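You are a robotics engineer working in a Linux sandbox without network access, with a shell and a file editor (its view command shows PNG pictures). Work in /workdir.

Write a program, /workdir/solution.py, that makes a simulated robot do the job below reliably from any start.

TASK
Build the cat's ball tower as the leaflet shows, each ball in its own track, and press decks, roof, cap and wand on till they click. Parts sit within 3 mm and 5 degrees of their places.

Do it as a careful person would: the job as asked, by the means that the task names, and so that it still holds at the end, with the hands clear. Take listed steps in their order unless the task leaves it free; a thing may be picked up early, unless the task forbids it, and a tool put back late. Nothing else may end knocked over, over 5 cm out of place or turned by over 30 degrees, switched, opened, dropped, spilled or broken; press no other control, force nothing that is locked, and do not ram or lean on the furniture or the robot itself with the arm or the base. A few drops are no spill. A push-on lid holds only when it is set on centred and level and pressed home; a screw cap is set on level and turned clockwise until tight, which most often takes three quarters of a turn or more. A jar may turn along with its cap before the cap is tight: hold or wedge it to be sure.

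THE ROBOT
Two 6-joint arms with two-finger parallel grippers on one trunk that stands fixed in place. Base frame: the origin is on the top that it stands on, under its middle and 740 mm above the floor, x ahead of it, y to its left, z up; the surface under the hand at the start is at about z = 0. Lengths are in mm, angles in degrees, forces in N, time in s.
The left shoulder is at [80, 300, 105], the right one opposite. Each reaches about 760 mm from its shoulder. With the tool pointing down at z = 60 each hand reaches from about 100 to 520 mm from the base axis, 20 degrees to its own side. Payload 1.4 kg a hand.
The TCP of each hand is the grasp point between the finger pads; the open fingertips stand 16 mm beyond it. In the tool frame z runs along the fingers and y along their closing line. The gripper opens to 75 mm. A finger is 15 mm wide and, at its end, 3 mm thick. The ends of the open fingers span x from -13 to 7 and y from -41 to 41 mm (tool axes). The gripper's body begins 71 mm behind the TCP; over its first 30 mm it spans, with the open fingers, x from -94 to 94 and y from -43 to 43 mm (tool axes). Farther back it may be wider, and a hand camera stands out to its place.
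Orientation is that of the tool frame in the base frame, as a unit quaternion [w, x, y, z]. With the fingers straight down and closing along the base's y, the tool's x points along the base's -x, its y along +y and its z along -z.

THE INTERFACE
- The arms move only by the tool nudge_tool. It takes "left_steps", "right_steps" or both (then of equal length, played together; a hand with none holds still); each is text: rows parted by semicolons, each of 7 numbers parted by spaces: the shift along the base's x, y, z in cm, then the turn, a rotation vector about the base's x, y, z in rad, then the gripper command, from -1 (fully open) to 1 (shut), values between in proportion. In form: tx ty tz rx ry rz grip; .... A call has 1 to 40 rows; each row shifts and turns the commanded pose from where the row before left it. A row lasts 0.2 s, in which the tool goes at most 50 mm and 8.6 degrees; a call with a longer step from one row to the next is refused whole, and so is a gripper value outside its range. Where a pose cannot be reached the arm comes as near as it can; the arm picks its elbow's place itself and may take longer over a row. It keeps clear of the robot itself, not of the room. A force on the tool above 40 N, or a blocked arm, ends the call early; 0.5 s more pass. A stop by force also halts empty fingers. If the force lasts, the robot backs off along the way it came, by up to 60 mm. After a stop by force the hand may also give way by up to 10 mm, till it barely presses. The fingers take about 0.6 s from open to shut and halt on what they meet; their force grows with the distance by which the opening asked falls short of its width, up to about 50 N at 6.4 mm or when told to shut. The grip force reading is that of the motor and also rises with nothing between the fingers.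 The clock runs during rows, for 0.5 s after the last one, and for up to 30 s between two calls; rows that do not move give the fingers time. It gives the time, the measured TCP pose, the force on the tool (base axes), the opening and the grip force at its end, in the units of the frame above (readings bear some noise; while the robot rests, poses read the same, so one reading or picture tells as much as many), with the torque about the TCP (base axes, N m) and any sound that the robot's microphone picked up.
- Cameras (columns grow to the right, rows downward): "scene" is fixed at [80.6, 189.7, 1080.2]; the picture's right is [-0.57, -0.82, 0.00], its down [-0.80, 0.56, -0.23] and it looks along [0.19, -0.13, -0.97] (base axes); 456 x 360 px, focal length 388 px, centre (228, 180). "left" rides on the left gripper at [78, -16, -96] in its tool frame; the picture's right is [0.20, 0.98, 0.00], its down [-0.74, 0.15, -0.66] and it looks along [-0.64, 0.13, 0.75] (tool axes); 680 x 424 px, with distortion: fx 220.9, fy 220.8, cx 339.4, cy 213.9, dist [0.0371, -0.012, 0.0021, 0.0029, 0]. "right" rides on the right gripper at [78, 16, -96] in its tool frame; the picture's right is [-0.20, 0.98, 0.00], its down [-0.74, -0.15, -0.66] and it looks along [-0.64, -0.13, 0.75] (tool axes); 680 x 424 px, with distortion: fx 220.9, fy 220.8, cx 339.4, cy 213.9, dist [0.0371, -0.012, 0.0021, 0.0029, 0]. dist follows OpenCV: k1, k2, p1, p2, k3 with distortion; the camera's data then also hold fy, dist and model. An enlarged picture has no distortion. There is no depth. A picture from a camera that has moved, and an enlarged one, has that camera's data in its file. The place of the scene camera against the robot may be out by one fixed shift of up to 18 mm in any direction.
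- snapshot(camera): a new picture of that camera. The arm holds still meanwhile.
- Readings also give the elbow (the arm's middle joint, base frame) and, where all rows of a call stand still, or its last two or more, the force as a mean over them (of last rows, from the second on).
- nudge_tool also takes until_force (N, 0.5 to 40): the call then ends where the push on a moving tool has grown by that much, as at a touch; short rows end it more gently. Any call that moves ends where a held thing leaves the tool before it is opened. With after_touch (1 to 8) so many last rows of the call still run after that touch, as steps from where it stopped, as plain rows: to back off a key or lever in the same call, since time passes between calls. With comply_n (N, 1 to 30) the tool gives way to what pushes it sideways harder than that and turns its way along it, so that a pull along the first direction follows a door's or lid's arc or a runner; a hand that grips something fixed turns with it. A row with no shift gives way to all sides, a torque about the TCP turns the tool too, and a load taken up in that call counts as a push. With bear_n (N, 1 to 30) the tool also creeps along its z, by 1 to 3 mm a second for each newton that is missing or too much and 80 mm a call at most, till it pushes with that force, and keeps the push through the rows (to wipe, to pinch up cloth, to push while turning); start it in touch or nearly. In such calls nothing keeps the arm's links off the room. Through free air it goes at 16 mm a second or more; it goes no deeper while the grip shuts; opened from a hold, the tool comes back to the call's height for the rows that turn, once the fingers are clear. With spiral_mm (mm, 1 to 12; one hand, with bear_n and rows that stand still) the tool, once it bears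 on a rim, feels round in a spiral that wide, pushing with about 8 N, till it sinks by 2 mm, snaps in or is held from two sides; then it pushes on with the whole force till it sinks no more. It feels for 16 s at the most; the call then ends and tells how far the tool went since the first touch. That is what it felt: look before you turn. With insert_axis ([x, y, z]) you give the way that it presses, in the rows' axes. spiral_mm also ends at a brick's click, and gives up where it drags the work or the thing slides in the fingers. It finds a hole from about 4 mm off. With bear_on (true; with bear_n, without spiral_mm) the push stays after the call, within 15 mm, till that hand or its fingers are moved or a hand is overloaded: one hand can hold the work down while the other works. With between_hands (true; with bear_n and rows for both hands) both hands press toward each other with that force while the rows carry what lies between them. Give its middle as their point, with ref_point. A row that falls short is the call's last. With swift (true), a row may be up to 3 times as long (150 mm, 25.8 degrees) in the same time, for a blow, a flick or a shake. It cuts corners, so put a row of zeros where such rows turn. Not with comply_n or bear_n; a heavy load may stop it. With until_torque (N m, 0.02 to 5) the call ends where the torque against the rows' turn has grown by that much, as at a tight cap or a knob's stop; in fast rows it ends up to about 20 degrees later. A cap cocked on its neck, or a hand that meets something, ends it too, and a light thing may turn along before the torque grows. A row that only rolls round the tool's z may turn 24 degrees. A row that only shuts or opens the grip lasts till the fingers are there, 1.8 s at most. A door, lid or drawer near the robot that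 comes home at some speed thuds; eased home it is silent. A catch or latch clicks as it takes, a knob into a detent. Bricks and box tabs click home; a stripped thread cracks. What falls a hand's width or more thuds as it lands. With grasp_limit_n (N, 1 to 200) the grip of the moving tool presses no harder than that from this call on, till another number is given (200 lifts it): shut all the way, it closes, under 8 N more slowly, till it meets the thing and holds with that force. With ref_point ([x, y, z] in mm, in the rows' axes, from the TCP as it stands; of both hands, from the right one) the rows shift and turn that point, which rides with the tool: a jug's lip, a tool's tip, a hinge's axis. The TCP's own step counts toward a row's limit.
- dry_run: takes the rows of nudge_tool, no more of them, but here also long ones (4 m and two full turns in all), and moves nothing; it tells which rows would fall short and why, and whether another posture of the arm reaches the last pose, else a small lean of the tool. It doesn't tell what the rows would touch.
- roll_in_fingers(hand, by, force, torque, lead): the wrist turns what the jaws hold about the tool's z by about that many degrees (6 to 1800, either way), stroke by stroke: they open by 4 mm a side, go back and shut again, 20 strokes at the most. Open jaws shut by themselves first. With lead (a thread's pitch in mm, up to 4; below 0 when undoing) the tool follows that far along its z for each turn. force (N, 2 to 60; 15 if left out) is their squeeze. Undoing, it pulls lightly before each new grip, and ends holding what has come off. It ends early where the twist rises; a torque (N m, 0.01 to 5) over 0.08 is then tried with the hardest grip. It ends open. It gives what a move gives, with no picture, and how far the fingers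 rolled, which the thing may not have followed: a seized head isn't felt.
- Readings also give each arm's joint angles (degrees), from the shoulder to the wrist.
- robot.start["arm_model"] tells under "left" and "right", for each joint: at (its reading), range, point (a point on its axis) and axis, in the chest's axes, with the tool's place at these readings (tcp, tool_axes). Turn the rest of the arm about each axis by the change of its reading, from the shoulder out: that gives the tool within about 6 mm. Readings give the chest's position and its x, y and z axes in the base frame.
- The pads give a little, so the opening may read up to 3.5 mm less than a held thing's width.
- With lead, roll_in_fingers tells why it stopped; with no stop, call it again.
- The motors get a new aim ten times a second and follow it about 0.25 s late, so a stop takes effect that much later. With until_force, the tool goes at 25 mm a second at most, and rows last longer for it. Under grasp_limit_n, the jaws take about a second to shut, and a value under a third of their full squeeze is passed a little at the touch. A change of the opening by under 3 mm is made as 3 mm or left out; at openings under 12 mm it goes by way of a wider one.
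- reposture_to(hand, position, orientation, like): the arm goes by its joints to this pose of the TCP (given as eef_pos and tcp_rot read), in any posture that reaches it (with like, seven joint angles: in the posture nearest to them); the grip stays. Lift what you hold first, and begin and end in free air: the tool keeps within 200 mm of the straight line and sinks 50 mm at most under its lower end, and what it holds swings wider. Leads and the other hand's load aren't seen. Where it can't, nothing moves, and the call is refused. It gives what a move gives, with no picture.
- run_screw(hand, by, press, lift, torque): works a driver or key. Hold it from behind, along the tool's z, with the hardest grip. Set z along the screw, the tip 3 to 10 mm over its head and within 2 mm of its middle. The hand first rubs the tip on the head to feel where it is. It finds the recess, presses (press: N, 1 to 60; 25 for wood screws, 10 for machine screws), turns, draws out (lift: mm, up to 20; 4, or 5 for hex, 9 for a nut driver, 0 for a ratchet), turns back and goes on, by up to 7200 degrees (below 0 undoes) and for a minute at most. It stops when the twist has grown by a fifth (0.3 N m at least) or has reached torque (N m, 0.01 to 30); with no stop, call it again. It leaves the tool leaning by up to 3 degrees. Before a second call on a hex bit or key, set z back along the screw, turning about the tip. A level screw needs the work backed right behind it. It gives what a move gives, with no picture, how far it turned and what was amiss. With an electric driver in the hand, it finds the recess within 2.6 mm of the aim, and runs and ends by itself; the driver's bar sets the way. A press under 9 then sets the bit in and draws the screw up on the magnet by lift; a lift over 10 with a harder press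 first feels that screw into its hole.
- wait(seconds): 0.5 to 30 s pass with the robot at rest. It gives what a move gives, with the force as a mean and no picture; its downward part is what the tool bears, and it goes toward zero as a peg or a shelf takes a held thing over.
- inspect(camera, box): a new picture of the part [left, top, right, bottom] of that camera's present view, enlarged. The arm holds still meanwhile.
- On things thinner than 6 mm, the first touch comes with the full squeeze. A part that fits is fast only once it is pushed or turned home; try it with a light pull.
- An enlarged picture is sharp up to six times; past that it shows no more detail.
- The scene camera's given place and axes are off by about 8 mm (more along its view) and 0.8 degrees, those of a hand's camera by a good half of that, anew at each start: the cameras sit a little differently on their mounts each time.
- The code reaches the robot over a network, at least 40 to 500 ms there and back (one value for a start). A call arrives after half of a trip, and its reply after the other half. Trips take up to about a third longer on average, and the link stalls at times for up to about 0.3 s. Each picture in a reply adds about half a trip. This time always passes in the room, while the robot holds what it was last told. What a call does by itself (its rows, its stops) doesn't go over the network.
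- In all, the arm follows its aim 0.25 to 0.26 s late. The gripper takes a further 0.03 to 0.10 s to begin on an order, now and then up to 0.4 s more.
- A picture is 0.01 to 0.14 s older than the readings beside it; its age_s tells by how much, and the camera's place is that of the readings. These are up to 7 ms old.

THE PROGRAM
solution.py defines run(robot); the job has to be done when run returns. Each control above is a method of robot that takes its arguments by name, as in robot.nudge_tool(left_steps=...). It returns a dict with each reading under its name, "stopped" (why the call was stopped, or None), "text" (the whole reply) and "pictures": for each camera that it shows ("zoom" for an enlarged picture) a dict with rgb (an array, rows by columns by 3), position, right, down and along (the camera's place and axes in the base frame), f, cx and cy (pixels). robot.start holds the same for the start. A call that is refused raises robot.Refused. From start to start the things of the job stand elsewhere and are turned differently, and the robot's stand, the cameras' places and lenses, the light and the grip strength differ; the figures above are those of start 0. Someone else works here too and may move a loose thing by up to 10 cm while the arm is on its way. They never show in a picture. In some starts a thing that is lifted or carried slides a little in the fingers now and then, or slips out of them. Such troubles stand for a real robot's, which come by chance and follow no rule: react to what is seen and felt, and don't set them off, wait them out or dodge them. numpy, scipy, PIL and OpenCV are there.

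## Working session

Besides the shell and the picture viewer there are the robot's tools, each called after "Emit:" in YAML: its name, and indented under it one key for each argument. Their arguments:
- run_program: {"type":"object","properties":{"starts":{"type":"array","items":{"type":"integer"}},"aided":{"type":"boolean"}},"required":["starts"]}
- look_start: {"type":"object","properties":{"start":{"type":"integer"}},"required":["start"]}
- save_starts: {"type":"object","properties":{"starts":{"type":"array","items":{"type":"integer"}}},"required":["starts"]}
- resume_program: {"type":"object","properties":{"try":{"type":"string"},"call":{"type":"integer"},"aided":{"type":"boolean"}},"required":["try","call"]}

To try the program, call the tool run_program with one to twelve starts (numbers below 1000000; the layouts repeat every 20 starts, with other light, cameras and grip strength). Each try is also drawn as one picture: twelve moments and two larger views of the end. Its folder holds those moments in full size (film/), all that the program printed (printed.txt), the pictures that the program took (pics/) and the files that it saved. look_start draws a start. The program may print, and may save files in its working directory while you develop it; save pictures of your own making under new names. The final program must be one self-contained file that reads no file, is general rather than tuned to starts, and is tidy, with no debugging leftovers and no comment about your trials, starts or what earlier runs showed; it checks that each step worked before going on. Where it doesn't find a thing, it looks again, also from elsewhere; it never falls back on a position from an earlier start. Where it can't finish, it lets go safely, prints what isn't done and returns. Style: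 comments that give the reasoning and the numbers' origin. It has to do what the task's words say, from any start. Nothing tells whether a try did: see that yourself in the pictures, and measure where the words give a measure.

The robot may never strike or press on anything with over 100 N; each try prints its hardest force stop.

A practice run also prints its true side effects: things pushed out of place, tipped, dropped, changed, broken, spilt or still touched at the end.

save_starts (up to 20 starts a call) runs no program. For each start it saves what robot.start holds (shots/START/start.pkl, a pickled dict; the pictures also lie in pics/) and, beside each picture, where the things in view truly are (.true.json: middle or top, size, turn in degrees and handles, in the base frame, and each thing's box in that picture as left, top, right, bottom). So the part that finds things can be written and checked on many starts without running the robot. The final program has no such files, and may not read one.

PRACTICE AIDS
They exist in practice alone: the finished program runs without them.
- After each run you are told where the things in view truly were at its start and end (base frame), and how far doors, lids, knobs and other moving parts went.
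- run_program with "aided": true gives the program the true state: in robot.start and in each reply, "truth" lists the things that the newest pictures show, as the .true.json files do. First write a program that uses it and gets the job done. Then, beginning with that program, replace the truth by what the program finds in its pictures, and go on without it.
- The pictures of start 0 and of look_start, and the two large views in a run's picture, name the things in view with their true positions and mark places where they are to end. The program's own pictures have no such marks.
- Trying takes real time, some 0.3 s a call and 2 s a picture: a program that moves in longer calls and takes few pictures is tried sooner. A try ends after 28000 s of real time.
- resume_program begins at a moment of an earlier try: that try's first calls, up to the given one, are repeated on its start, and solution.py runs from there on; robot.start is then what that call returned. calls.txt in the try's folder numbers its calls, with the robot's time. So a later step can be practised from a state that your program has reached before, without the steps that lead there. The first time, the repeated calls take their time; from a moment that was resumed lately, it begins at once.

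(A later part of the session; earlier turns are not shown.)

View /workdir/runs/019_start15/film.png

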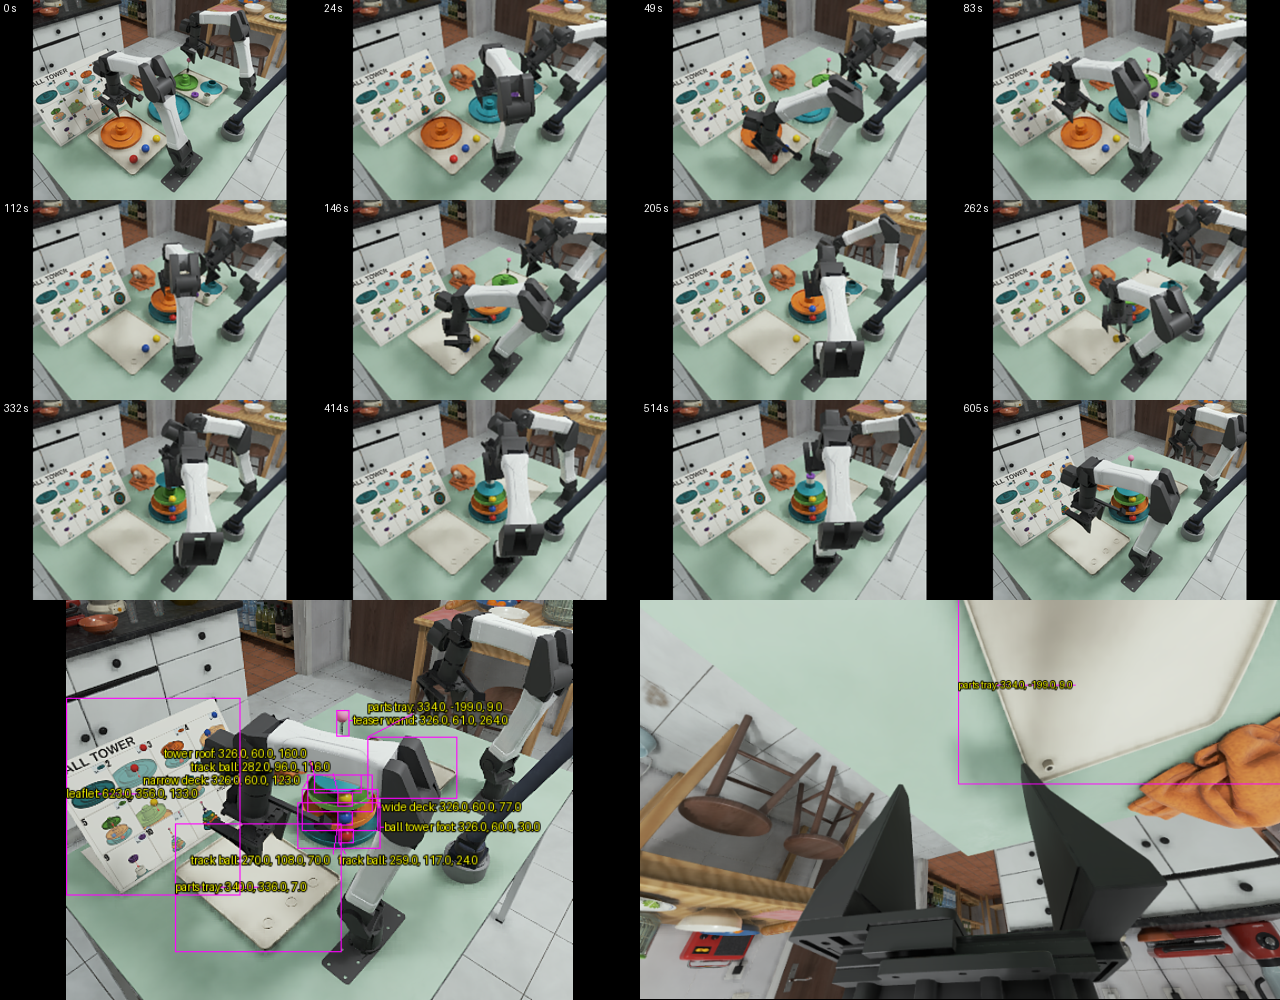

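```bash
cd /workdir; for s in 15 9; do echo "--- $s"; awk '/===== wand/{f=1} f' runs/019_start$s/log.txt | grep -v '^mount' | sed 's/TRUE \[[0-9., -]*\] 0.0 tilt 0//' | cut -c1-190 | head -75; done
```

```text
--- 15
===== wand right 48
     . 486.8 l 6 [209.5 175.3 336.3] e [0.5 0.1 0. ] [-0.2  0.1 -0.6] F [ 0.8 -0.2 -2.1] w 75.1 
tower left [-0.3  0.4  0.1] 0.1 0.94  [v106]
     . 494.5 r 30 [ 463.1 -288.3  161.4] e [-0.1 -2.  -4.8] [-0.6  0.6 -0.2] F [2.2 0.1 0.9] w 74.7 
see right wand [ 457.7 -288.4    1. ] [-1.6 -2.4 -4. ] 0.64 0.98 TRUE [455.0, -286.0] 5.0 tilt 0 [v107]
grasp wand tilt 48 azimuth 0.0 room 71.28 74
     . 497.9 r 10 [ 455.9 -290.1  164.7] e [-2.4 -1.3 -3.8] [-0.4  0.8 -0.2] F [1.7 0.4 0.6] w 74.7 
see right wand [ 458.4 -287.2    3.9] [ 0.7  1.2 -1.1] 0.84 1.0 TRUE [455.0, -286.0] 5.0 tilt 0 [v108]
     . 501.3 r 11 [ 457.6 -288.2  139.5] e [-1.7 -0.6 -2. ] [ 0.4  0.1 -0.1] F [-0.2 -0.4 -0.7] w 74.7 
see right wand [ 457.7 -287.7    4.5] [-0.7 -0.4 -0.5] 0.99 0.96 TRUE [455.0, -286.0] 5.0 tilt 0 [v109]
     . 504.8 r 12 [ 453.9 -289.3  136. ] e [-2.8 -1.8 -4. ] [ 0.3  0.7 -0.3] F [0.1 0.7 0.3] w 74.7 
see right wand [ 457.8 -288.8    4.9] [ 0.1 -1.2 -0.1] 0.9 0.97 TRUE [455.0, -286.0] 5.0 tilt 0 [v110]
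     . 506.5 r 2 [ 453.9 -289.3  136.2] e [-2.8 -1.8 -4. ] [ 0.3  0.7 -0.2] F [ 0.7  0.5 -0.1] w 50.8 
     . 509.5 r 11 [ 455.2 -288.2  100.8] e [-2.1 -0.6 -2.2] [0.3 0.3 0.1] F [ 0.1 -0.4  1. ] w 50.8 
     . 510.8 r 2 [ 455.2 -288.2  100.8] e [-2.1 -0.6 -2.2] [0.3 0.3 0.1] F [ 0.4  0.  -0.5] w 26.8 
     . 513.5 r 10 [ 455.9 -288.3  145.4] e [-1.4 -0.9 -3.1] [0.4 0.2 0. ] F [0.8 0.2 1. ] w 26.8 
load wand [-0.7  1.7  0. ] [-0.5 -0.5  0.5] pad [-0.6  0.5  2.6] 0.98 TRUE [456.0, -287.0] 50.0 tilt 2 [v111]
     . 522.8 r 40 [347.2  33.5 352.1] e [-2.  -2.4  2.8] [ 0.5 -0.2  0.5] F [-2.  -3.  -5.5] w 26.8 
     . 525.0 r 7 [328.7  51.6 351.5] e [-1.8 -2.6 -1.7] [-0.5 -0.1  0.3] F [-1.4 -2.2 -4.3] w 26.8 
load wand [-0.  -0.2  0. ] [ 0.1 -0.1 -0.1] pad [-0.5  0.5  2.5] 0.98 TRUE [324.0, 61.0] 252.0 tilt 2 [v112]
   sight right wand [ 1.7  1.6 47.1] [ 2.1 -2.5] 0.96 0.0 surprise [ 0.1  0.1 -0.1] TRUE [324.0, 61.0] 252.0 tilt 2  [v113]
   sight left wand [ 2.8 -0.1 42.6] [-0.6 -4. ] 0.83 0.94 surprise [ 0.2 -2.3 -5.5] TRUE [324.0, 61.0] 252.0 tilt 2  [v114]
gauge wand gap 31.1 miss 19.63 slant 4.04
     . 529.8 r 12 [323.8  44.6 333.1] e [-3.3 -1.5 -3.2] [-0.1  0.6 -0.2] F [-0.6 -1.5 -2. ] w 26.8 
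   sight right wand [-10.6  -1.7  23.6] [2.7 2.2] 0.98 0.91 surprise [-0.2 -0.2  0.1] TRUE [316.0, 54.0] 234.0 tilt 3  [v115]
   sight left wand [-9.6 -5.6 24.5] [-0.   0.1] 0.84 0.95 surprise [ 1.1 -4.   0.7] TRUE [316.0, 54.0] 234.0 tilt 3  [v116]
   fused [-12.   -3.7  25.9]
gauge wand gap 14.39 miss 7.61 slant 3.45
     . 534.2 r 11 [329.1  48.9 322.3] e [-2.8 -2.3 -4.7] [-0.3  0.7 -0. ] F [1.2 1.1 1.7] w 26.8 
   sight right wand [-2.2 -1.7 12.4] [-0.1  0. ] 0.98 0.86 surprise [-0.5 -0.5 -0.1] TRUE [323.0, 57.0] 223.0 tilt 0  [v117]
   sight left wand [-1.  -4.5 13.1] [-2.1 -2.3] 0.81 0.94 surprise [ 1.  -2.7  0.8] TRUE [323.0, 57.0] 223.0 tilt 0  [v118]
   fused [-3.  -2.9 14.3]
gauge wand gap 2.78 miss 2.79 slant 0.32
     . 538.9 r 12 [329.8  49.7 322.5] e [-3.2 -1.6 -6.1] [-0.5  0.9 -0. ] F [-1.6 -1.8 -3.9] w 26.8 
   sight right wand [-1.  -1.7 12.3] [-0.5  0.4] 0.97 0.9 surprise [-0.2 -0.5  0. ] TRUE [324.0, 57.0] 223.0 tilt 0  [v119]
   sight left wand [ 0.9 -4.8 12.8] [-1.3 -1.1] 0.83 0.95 surprise [ 1.8 -3.2  0.3] TRUE [324.0, 57.0] 223.0 tilt 0  [v120]
   fused [-1.7 -2.7 14.3]
gauge wand gap 2.79 miss 1.78 slant 0.38
     . 543.7 r 12 [330.   50.6 327.8] e [-2.6 -1.  -2.4] [-0.1  0.5 -0. ] F [-1.6 -3.  -3.4] w 26.8 
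   sight right wand [ 0.2  1.9 18. ] [ 1.  -0.8] 0.99 0.95 surprise [0.9 0.9 0.1] TRUE [324.0, 59.0] 229.0 tilt 1  [v121]
   sight left wand [ 0.3 -1.5 19.1] [-1.5 -2.8] 0.83 0.95 surprise [ 0.  -3.4  1.2] TRUE [324.0, 59.0] 229.0 tilt 1  [v122]
   fused [-1.3 -0.2 20. ]
gauge wand gap 8.53 miss 3.65 slant 0.58
     . 548.4 r 12 [331.3  49.5 324.7] e [-1.8 -1.1 -3. ] [-0.1  0.6  0. ] F [-2.1 -3.5 -4.5] w 26.8 
   sight right wand [ 2.  -0.3 14.2] [ 0.8 -0.5] 0.99 0.91 surprise [-0.  0.  0.] TRUE [326.0, 57.0] 226.0 tilt 0  [v123]
   sight left wand [ 2.5 -4.6 15.7] [-1.5 -2. ] 0.82 0.95 surprise [ 0.5 -4.3  1.4] TRUE [326.0, 57.0] 226.0 tilt 0  [v124]
   fused [ 0.3 -2.7 17. ]
gauge wand gap 5.46 miss 2.01 slant 0.12
     . 553.0 r 12 [328.6  50.5 323.2] e [-3.  -1.1 -4.1] [-0.3  0.7 -0. ] F [-3.  -4.4 -4.7] w 26.8 
   sight right wand [-1.6  0.2 12.7] [ 0.4 -0.2] 0.98 0.87 surprise [-0.1 -0.3 -0. ] TRUE [323.0, 58.0] 224.0 tilt 0  [v125]
   sight left wand [-1.2 -3.3 14.1] [-2. -2.] 0.83 0.94 surprise [ 0.5 -3.6  1.3] TRUE [323.0, 58.0] 224.0 tilt 0  [v126]
   fused [-3.1 -1.7 15.2]
gauge wand gap 3.7 miss 1.94 slant 0.38
     . 557.7 r 12 [329.3  49.6 325.7] e [-3.1 -1.2 -2.7] [-0.1  0.5 -0.1] F [-1.8 -2.8 -4.6] w 26.8 
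   sight right wand [ 0.6  0.5 15.9] [ 1.1 -0.8] 0.99 0.91 surprise [0.3 0.2 0.1] TRUE [324.0, 58.0] 227.0 tilt 1  [v127]
   sight left wand [ 0.3 -2.9 17.6] [-1.8 -2.9] 0.83 0.93 surprise [-0.4 -3.5  1.7] TRUE [324.0, 58.0] 227.0 tilt 1  [v128]
   fused [-1.1 -1.7 18.3]
gauge wand gap 6.85 miss 1.54 slant 0.42
     . 562.2 r 12 [329.6  50.2 323.6] e [-2.6 -0.9 -3.3] [-0.1  0.8 -0. ] F [-0.9 -1.3 -2.2] w 26.8 
   sight right wand [ 0.   0.1 13.2] [ 0.6 -0.5] 0.96 0.87 surprise [-0.1 -0.1 -0. ] TRUE [324.0, 58.0] 225.0 tilt 0  [v129]
   sight left wand [-1.7 -2.1 14.7] [-0.9 -0.8] 0.83 0.94 surprise [-1.7 -2.3  1.6] TRUE [324.0, 58.0] 225.0 tilt 0  [v130]
   fused [-1.6 -2.1 14.7]
gauge wand gap 3.16 miss 1.01 slant 0.21
     . 565.4 r 5 [331.   51.8 319.8] e [-5.3 -4.6  6.4] [ 0.9 -0.1 -0. ] F [-0.8  0.3  1.2] w 26.8 
     . 567.8 r 8 [331.8  53.1 309.7] e [-2.3 -0.  -2.7] [-0.1  0.5 -0. ] F [-0.8 -0.7 -0.2] w 26.8 
   sight right wand [-0.3 -0.1  0.3] [-0.9  0.4] 0.98 0.93 surprise [-1.5 -1.7  0.1] TRUE [326.0, 61.0] 211.0 tilt 0  [v131]
   sight left wand [-0.9  1.7  0.9] [0.6 0.1] 0.78 0.94 surprise [0.2 1.9 0.3] TRUE [326.0, 61.0] 211.0 tilt 0  [v132]
   fused [0.3 0.7 0.2]
     . 570.7 r 2 [331.7  53.2 309.7] e [-2.4  0.1 -2.7] [-0.1  0.5 -0. ] F [1.2 2.  0.8] w 74.7 
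     . 573.3 r 9 [343.1  64.9 267.5] e [-1.1 -2.4 -3.1] [-0.4 -0.1  0. ] F [-2.2 -3.2 -3.8] w 74.7 
tower right [1.9 4.6 0.5] 0.43 0.81  [v133]
   sight right wand [-0.7 -0.4  0.4] [-0.7  0.5] 0.97 0.9 surprise [-0.6 -0.3  0.2] TRUE [326.0, 61.0] 211.0 tilt 0  [v134]
     . 576.1 r 2 [343.4  65.1 262.8] e [-0.8 -2.2 -2.5] [-0.3 -0.1  0. ] F [-1.6 -2.3  0. ] w 22.5 
     . 579.2 r 12 [342.2  63.  258.5] e [20.5 27.9 69.4] [ 14.2 -11.1  -0. ] F [-1.1 -0.8 13.2] w 22.5 
     . 580.7 r 4 [342.   63.2 257.3] e [27.9 37.9 83.8] [ 17.8 -14.    0. ] F [-0.8 -1.4 17. ] w 22.5 
--- 9
===== wand right 42
     . 473.9 l 8 [279.7  42.4 335.4] e [ 0.  -1.8 -1.3] [-0.3 -0.1 -0.4] F [-0.5  1.  -4. ] w 74.9 
tower left [0.1 1.6 0.3] 0.14 0.9  [v113]
     . 481.0 r 29 [ 474.8 -409.9  158.4] e [-0.9 -0.3 -5. ] [-0.1  1.2  0.4] F [ 1.7 -0.4  0.5] w 74.9 
see right wand [ 526.2 -444.5    5.9] [ -1.9 -22.6   0.9] 4.73 0.88 TRUE [524.0, -439.0] 5.0 tilt 0 [v114]
grasp wand tilt 42 azimuth 0.0 room 71.06 122
     . 483.5 r 8 [ 516.2 -442.9  161.2] e [-6.4  1.8 -4.5] [0.1 1.2 0.3] F [-3.6  1.  -2.5] w 74.9 
see right wand [ 519.7 -443.8    4.6] [-6.5  0.7 -0.4] 1.69 0.94 TRUE [524.0, -439.0] 5.0 tilt 0 [v115]
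     . 486.5 r 11 [ 513.4 -442.7  137.9] e [-2.6  1.3 -0.6] [0.4 0.3 0.3] F [-3.3 -0.1 -1.1] w 74.9 
see right wand [ 519.6 -442.6    5.1] [-0.1  1.2  0.1] 1.89 0.89 TRUE [524.0, -439.0] 5.0 tilt 0 [v116]
     . 487.9 r 2 [ 513.3 -443.2  138. ] e [-2.7  0.8 -0.4] [0.4 0.2 0.2] F [-0.2 -0.6 -0.2] w 49.9 
     . 490.7 r 11 [ 516.  -442.3  100.8] e [-1.9  0.5  0.3] [ 0.1  0.4 -0.1] F [ 1.8 -0.1  1. ] w 49.9 
     . 491.9 r 2 [ 516.1 -442.2  100.9] e [-1.8  0.6  0.4] [ 0.1  0.4 -0.1] F [ 1.9 -0.2  1.6] w 25.7 
     . 494.5 r 10 [ 517.4 -441.5  139.4] e [-0.6  1.5 -6.5] [0.5 0.8 0.1] F [ 2.2 -0.5  1.4] w 25.7 
load wand [-0.7  0.8 -0.1] [-0.1 -1.1  0.1] pad [-0.7  0.6  2.5] 0.94 TRUE [525.0, -441.0] 43.0 tilt 2 [v117]
     . 503.4 r 40 [381.5 -90.  351.8] e [ 5.1  4.7 -7.4] [ 0.   1.2 -0.1] F [-0.4 -0.4 -3.4] w 25.7 
     . 505.2 r 6 [372.3 -83.2 354.8] e [-1.3  1.5  3.1] [ 0.5 -0.4  0.4] F [-0.6 -1.  -2.9] w 25.7 
load wand [ 0.2 -0.  -0. ] [-0.1  0.6  0. ] pad [-1.3  0.4  3.1] 0.95 TRUE [382.0, -81.0] 260.0 tilt 3 [v118]
   sight right wand [ 4.6  2.8 50.4] [ 5. -3.] 0.97 0.64 surprise [ 0.2  0.1 -0.1] TRUE [382.0, -81.0] 260.0 tilt 3  [v119]
   sight left wand [ 5.8  6.5 51.4] [-2.6 -6.7] 0.81 0.89 surprise [ 0.4  4.2 -1. ] TRUE [382.0, -81.0] 260.0 tilt 3  [v120]
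   fused [ 7.4  4.7 50.3]
gauge wand gap 38.8 miss 36.63 slant 3.84
     . 509.3 r 12 [359.5 -85.7 326.4] e [-1.5  1.  -4.1] [-0.4  1.1  0.2] F [-0.2  0.3  0.4] w 25.7 
   sight right wand [-10.1  -1.8  21.1] [-1.6 -0.6] 0.98 0.93 surprise [-0.3 -0.1 -0.1] TRUE [368.0, -87.0] 231.0 tilt 2  [v121]
   sight left wand [-10.3  -2.6  22.1] [-4.4 -2.3] 0.83 0.89 surprise [ 0.1 -1.   0.8] TRUE [368.0, -87.0] 231.0 tilt 2  [v122]
   fused [-10.7  -2.2  22.3]
gauge wand gap 10.79 miss 5.34 slant 2.09
     . 513.2 r 11 [366.9 -88.9 317.7] e [-2.3  0.4 -6.1] [-0.7  1.3  0. ] F [-1.4 -0.8 -3.5] w 25.7 
   sight right wand [-3.9 -2.1 12.2] [-0.1  0.5] 0.97 0.92 surprise [-0.4 -0.2 -0. ] TRUE [375.0, -89.0] 223.0 tilt 0  [v123]
   sight left wand [-3.5 -3.3 11.3] [2.7 2.9] 0.82 0.89 surprise [ 0.2 -1.2 -0.9] TRUE [375.0, -89.0] 223.0 tilt 0  [v124]
   fused [-4.4 -2.4 11.9]
gauge wand gap 0.4 miss 4.73 slant 0.32
     . 517.3 r 12 [368.4 -88.8 324.5] e [-1.9 -0.4 -2.9] [-0.4  0.7  0.2] F [ 0.3  0.2 -1.2] w 25.7 
   sight right wand [-0.7 -1.6 19. ] [ 0.2 -0.5] 0.97 0.95 surprise [0.2 0.2 0.2] TRUE [377.0, -89.0] 230.0 tilt 0  [v125]
   sight left wand [ 2.9 -7.5 17.4] [2.  1.5] 0.79 0.9 surprise [ 3.7 -6.  -1.8] TRUE [377.0, -89.0] 230.0 tilt 0  [v126]
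   fused [-1.9 -2.5 20.6]
gauge wand gap 9.11 miss 3.04 slant 0.35
     . 521.4 r 12 [370.1 -86.4 316.5] e [-0.1  1.5 -7.5] [-0.7  1.3  0.1] F [-2.1 -0.5 -3.7] w 25.7 
   sight right wand [-0.7  0.3 10.7] [-0.3  0.4] 0.96 0.89 surprise [-0.1 -0.1 -0.1] TRUE [378.0, -87.0] 221.0 tilt 1  [v127]
   sight left wand [-0.1 -1.7 10.8] [0.8 1.3] 0.81 0.91 surprise [ 0.5 -2.   0. ] TRUE [378.0, -87.0] 221.0 tilt 1  [v128]
   fused [-1.5 -0.2 11.7]
gauge wand gap 0.2 miss 1.44 slant 0.37
     . 525.5 r 12 [367.1 -89.1 326.1] e [-2.2  0.1 -1.5] [-0.3  0.6  0.2] F [-0.8 -0.4 -0.3] w 25.7 
   sight right wand [-1.9 -1.5 20.4] [ 0.5 -0.8] 0.98 0.97 surprise [0.1 0.1 0.1] TRUE [375.0, -89.0] 231.0 tilt 0  [v129]
   sight left wand [-1.9 -3.7 21.3] [-2.6 -2.6] 0.83 0.89 surprise [-0.  -2.1  1. ] TRUE [375.0, -89.0] 231.0 tilt 0  [v130]
   fused [-3.2 -2.4 22.1]
gauge wand gap 10.6 miss 2.96 slant 0.1
     . 529.6 r 12 [367.  -88.2 320. ] e [-2.4  0.7 -3.5] [-0.4  0.9  0.3] F [ 0.2  0.  -0.4] w 25.7 
   sight right wand [-3.7 -1.6 14.5] [-0.2  0.7] 0.94 0.93 surprise [-1.2 -0.6 -0.1] TRUE [375.0, -88.0] 225.0 tilt 0  [v131]
   sight left wand [-2.3 -2.8 13.3] [7.2 6.3] 0.82 0.89 surprise [ 1.5 -1.3 -1.3] TRUE [375.0, -88.0] 225.0 tilt 0  [v132]
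   fused [-3.6 -1.5 14.1]
gauge wand gap 2.6 miss 2.31 slant 0.46
     . 533.8 r 12 [368.3 -87.7 322.3] e [-2.2  0.6 -3.4] [-0.4  1.   0. ] F [-0.9 -0.3 -1.4] w 25.7 
   sight right wand [-1.7 -1.2 16.7] [-0.1 -0. ] 0.94 0.91 surprise [1.1 0.5 0. ] TRUE [376.0, -88.0] 227.0 tilt 0  [v133]
   sight left wand [ 0.7 -5.3 15.9] [1.8 1.9] 0.8 0.9 surprise [ 2.4 -4.2 -0.9] TRUE [376.0, -88.0] 227.0 tilt 0  [v134]
   fused [-2.7 -1.9 18.1]
gauge wand gap 6.56 miss 0.92 slant 0.09
     . 536.5 r 5 [373.2 -84.8 312.5] e [-5.2 -1.9  2.8] [0.3 0.1 0. ] F [-1.6 -2.2 -3.3] w 25.7 
     . 538.5 r 7 [371.1 -85.6 305.9] e [-2.2  1.  -1.7] [-0.2  0.6  0. ] F [0.3 0.3 1.6] w 25.7 
   sight right wand [-0.2 -0.   0.1] [-0.3  1.2] 0.94 0.9 surprise [-2. -1. -0.] TRUE [380.0, -86.0] 211.0 tilt 0  [v135]
   sight left wand [-0.9  1.4  0.3] [0.7 1. ] 0.81 0.89 surprise [-0.5  1.4  0.2] TRUE [379.0, -86.0] 211.0 tilt 0  [v136]
   fused [ 0.2  0.2 -0.4]
     . 541.1 r 2 [371.1 -85.6 305.9] e [-2.2  1.  -1.7] [-0.2  0.6  0. ] F [-0.1 -0.7  1. ] w 74.9 
     . 543.5 r 9 [383.6 -78.1 263.1] e [-1.2  0.4 -2.6] [-0.5  0.4 -0.1] F [0.4 1.  0.4] w 74.9 
tower right [ 2.3  2.4 -0.9] 0.66 0.83  [v137]
   sight right wand [-1.2 -0.5  0.4] [-0.3  1.2] 0.99 0.94 surprise [-1.3 -0.5  0.5] TRUE [379.0, -86.0] 211.0 tilt 0  [v138]
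     . 545.9 r 2 [383.7 -78.3 262.8] e [-1.1  0.2 -2.5] [-0.5  0.4 -0.1] F [ 0.7 -0.6  0.8] w 21.8 
     . 548.7 r 11 [380.9 -79.1 258.4] e [28.3 23.2 59.4] [  9.8 -13.6   0.3] F [ 1.   0.3 15.9] w 21.8 
     . 550.1 r 4 [380.7 -80.1 255.4] e [38.4 29.3 69.8] [ 12.1 -17.1   0.1] F [-0.5  0.2 17.6] w 21.8  heard: snap
SNAP wand 20 [-0.5  0.2 17.6]
     . 552.5 r 9 [383.3 -78.3 261.2] e [-0.2  2.1  2.7] [ 0.4 -0.2 -0. ] F [-0.3  0.3  1.8] w 21.8 
     . 553.9 r 2 [383.3 -78.3 261.2] e [-0.2  2.1  2.7] [ 0.3 -0.  -0. ] F [2.  0.8 2.5] w 74.9 
     . 556.9 r 12 [361.3 -94.1 344.4] e [-0.5  1.2  0.5] [ 0.1 -0.   0.1] F [-2.3 -2.2 -4.7] w 74.9 
   sight left wand [ 0.8 -0.3 -0.1] [-1.2 -1.5] 0.96 0.9 surprise [ 0.7 -0.5  0. ] TRUE [379.0, -86.0] 210.0 tilt 0  [v139]
     . 564.2 l 30 [269.4 352.9 165. ] e [-1.3 -0.  -1. ] [-0.2  0.4 -0.3] F [0.  0.7 0.8] w 74.9 
```

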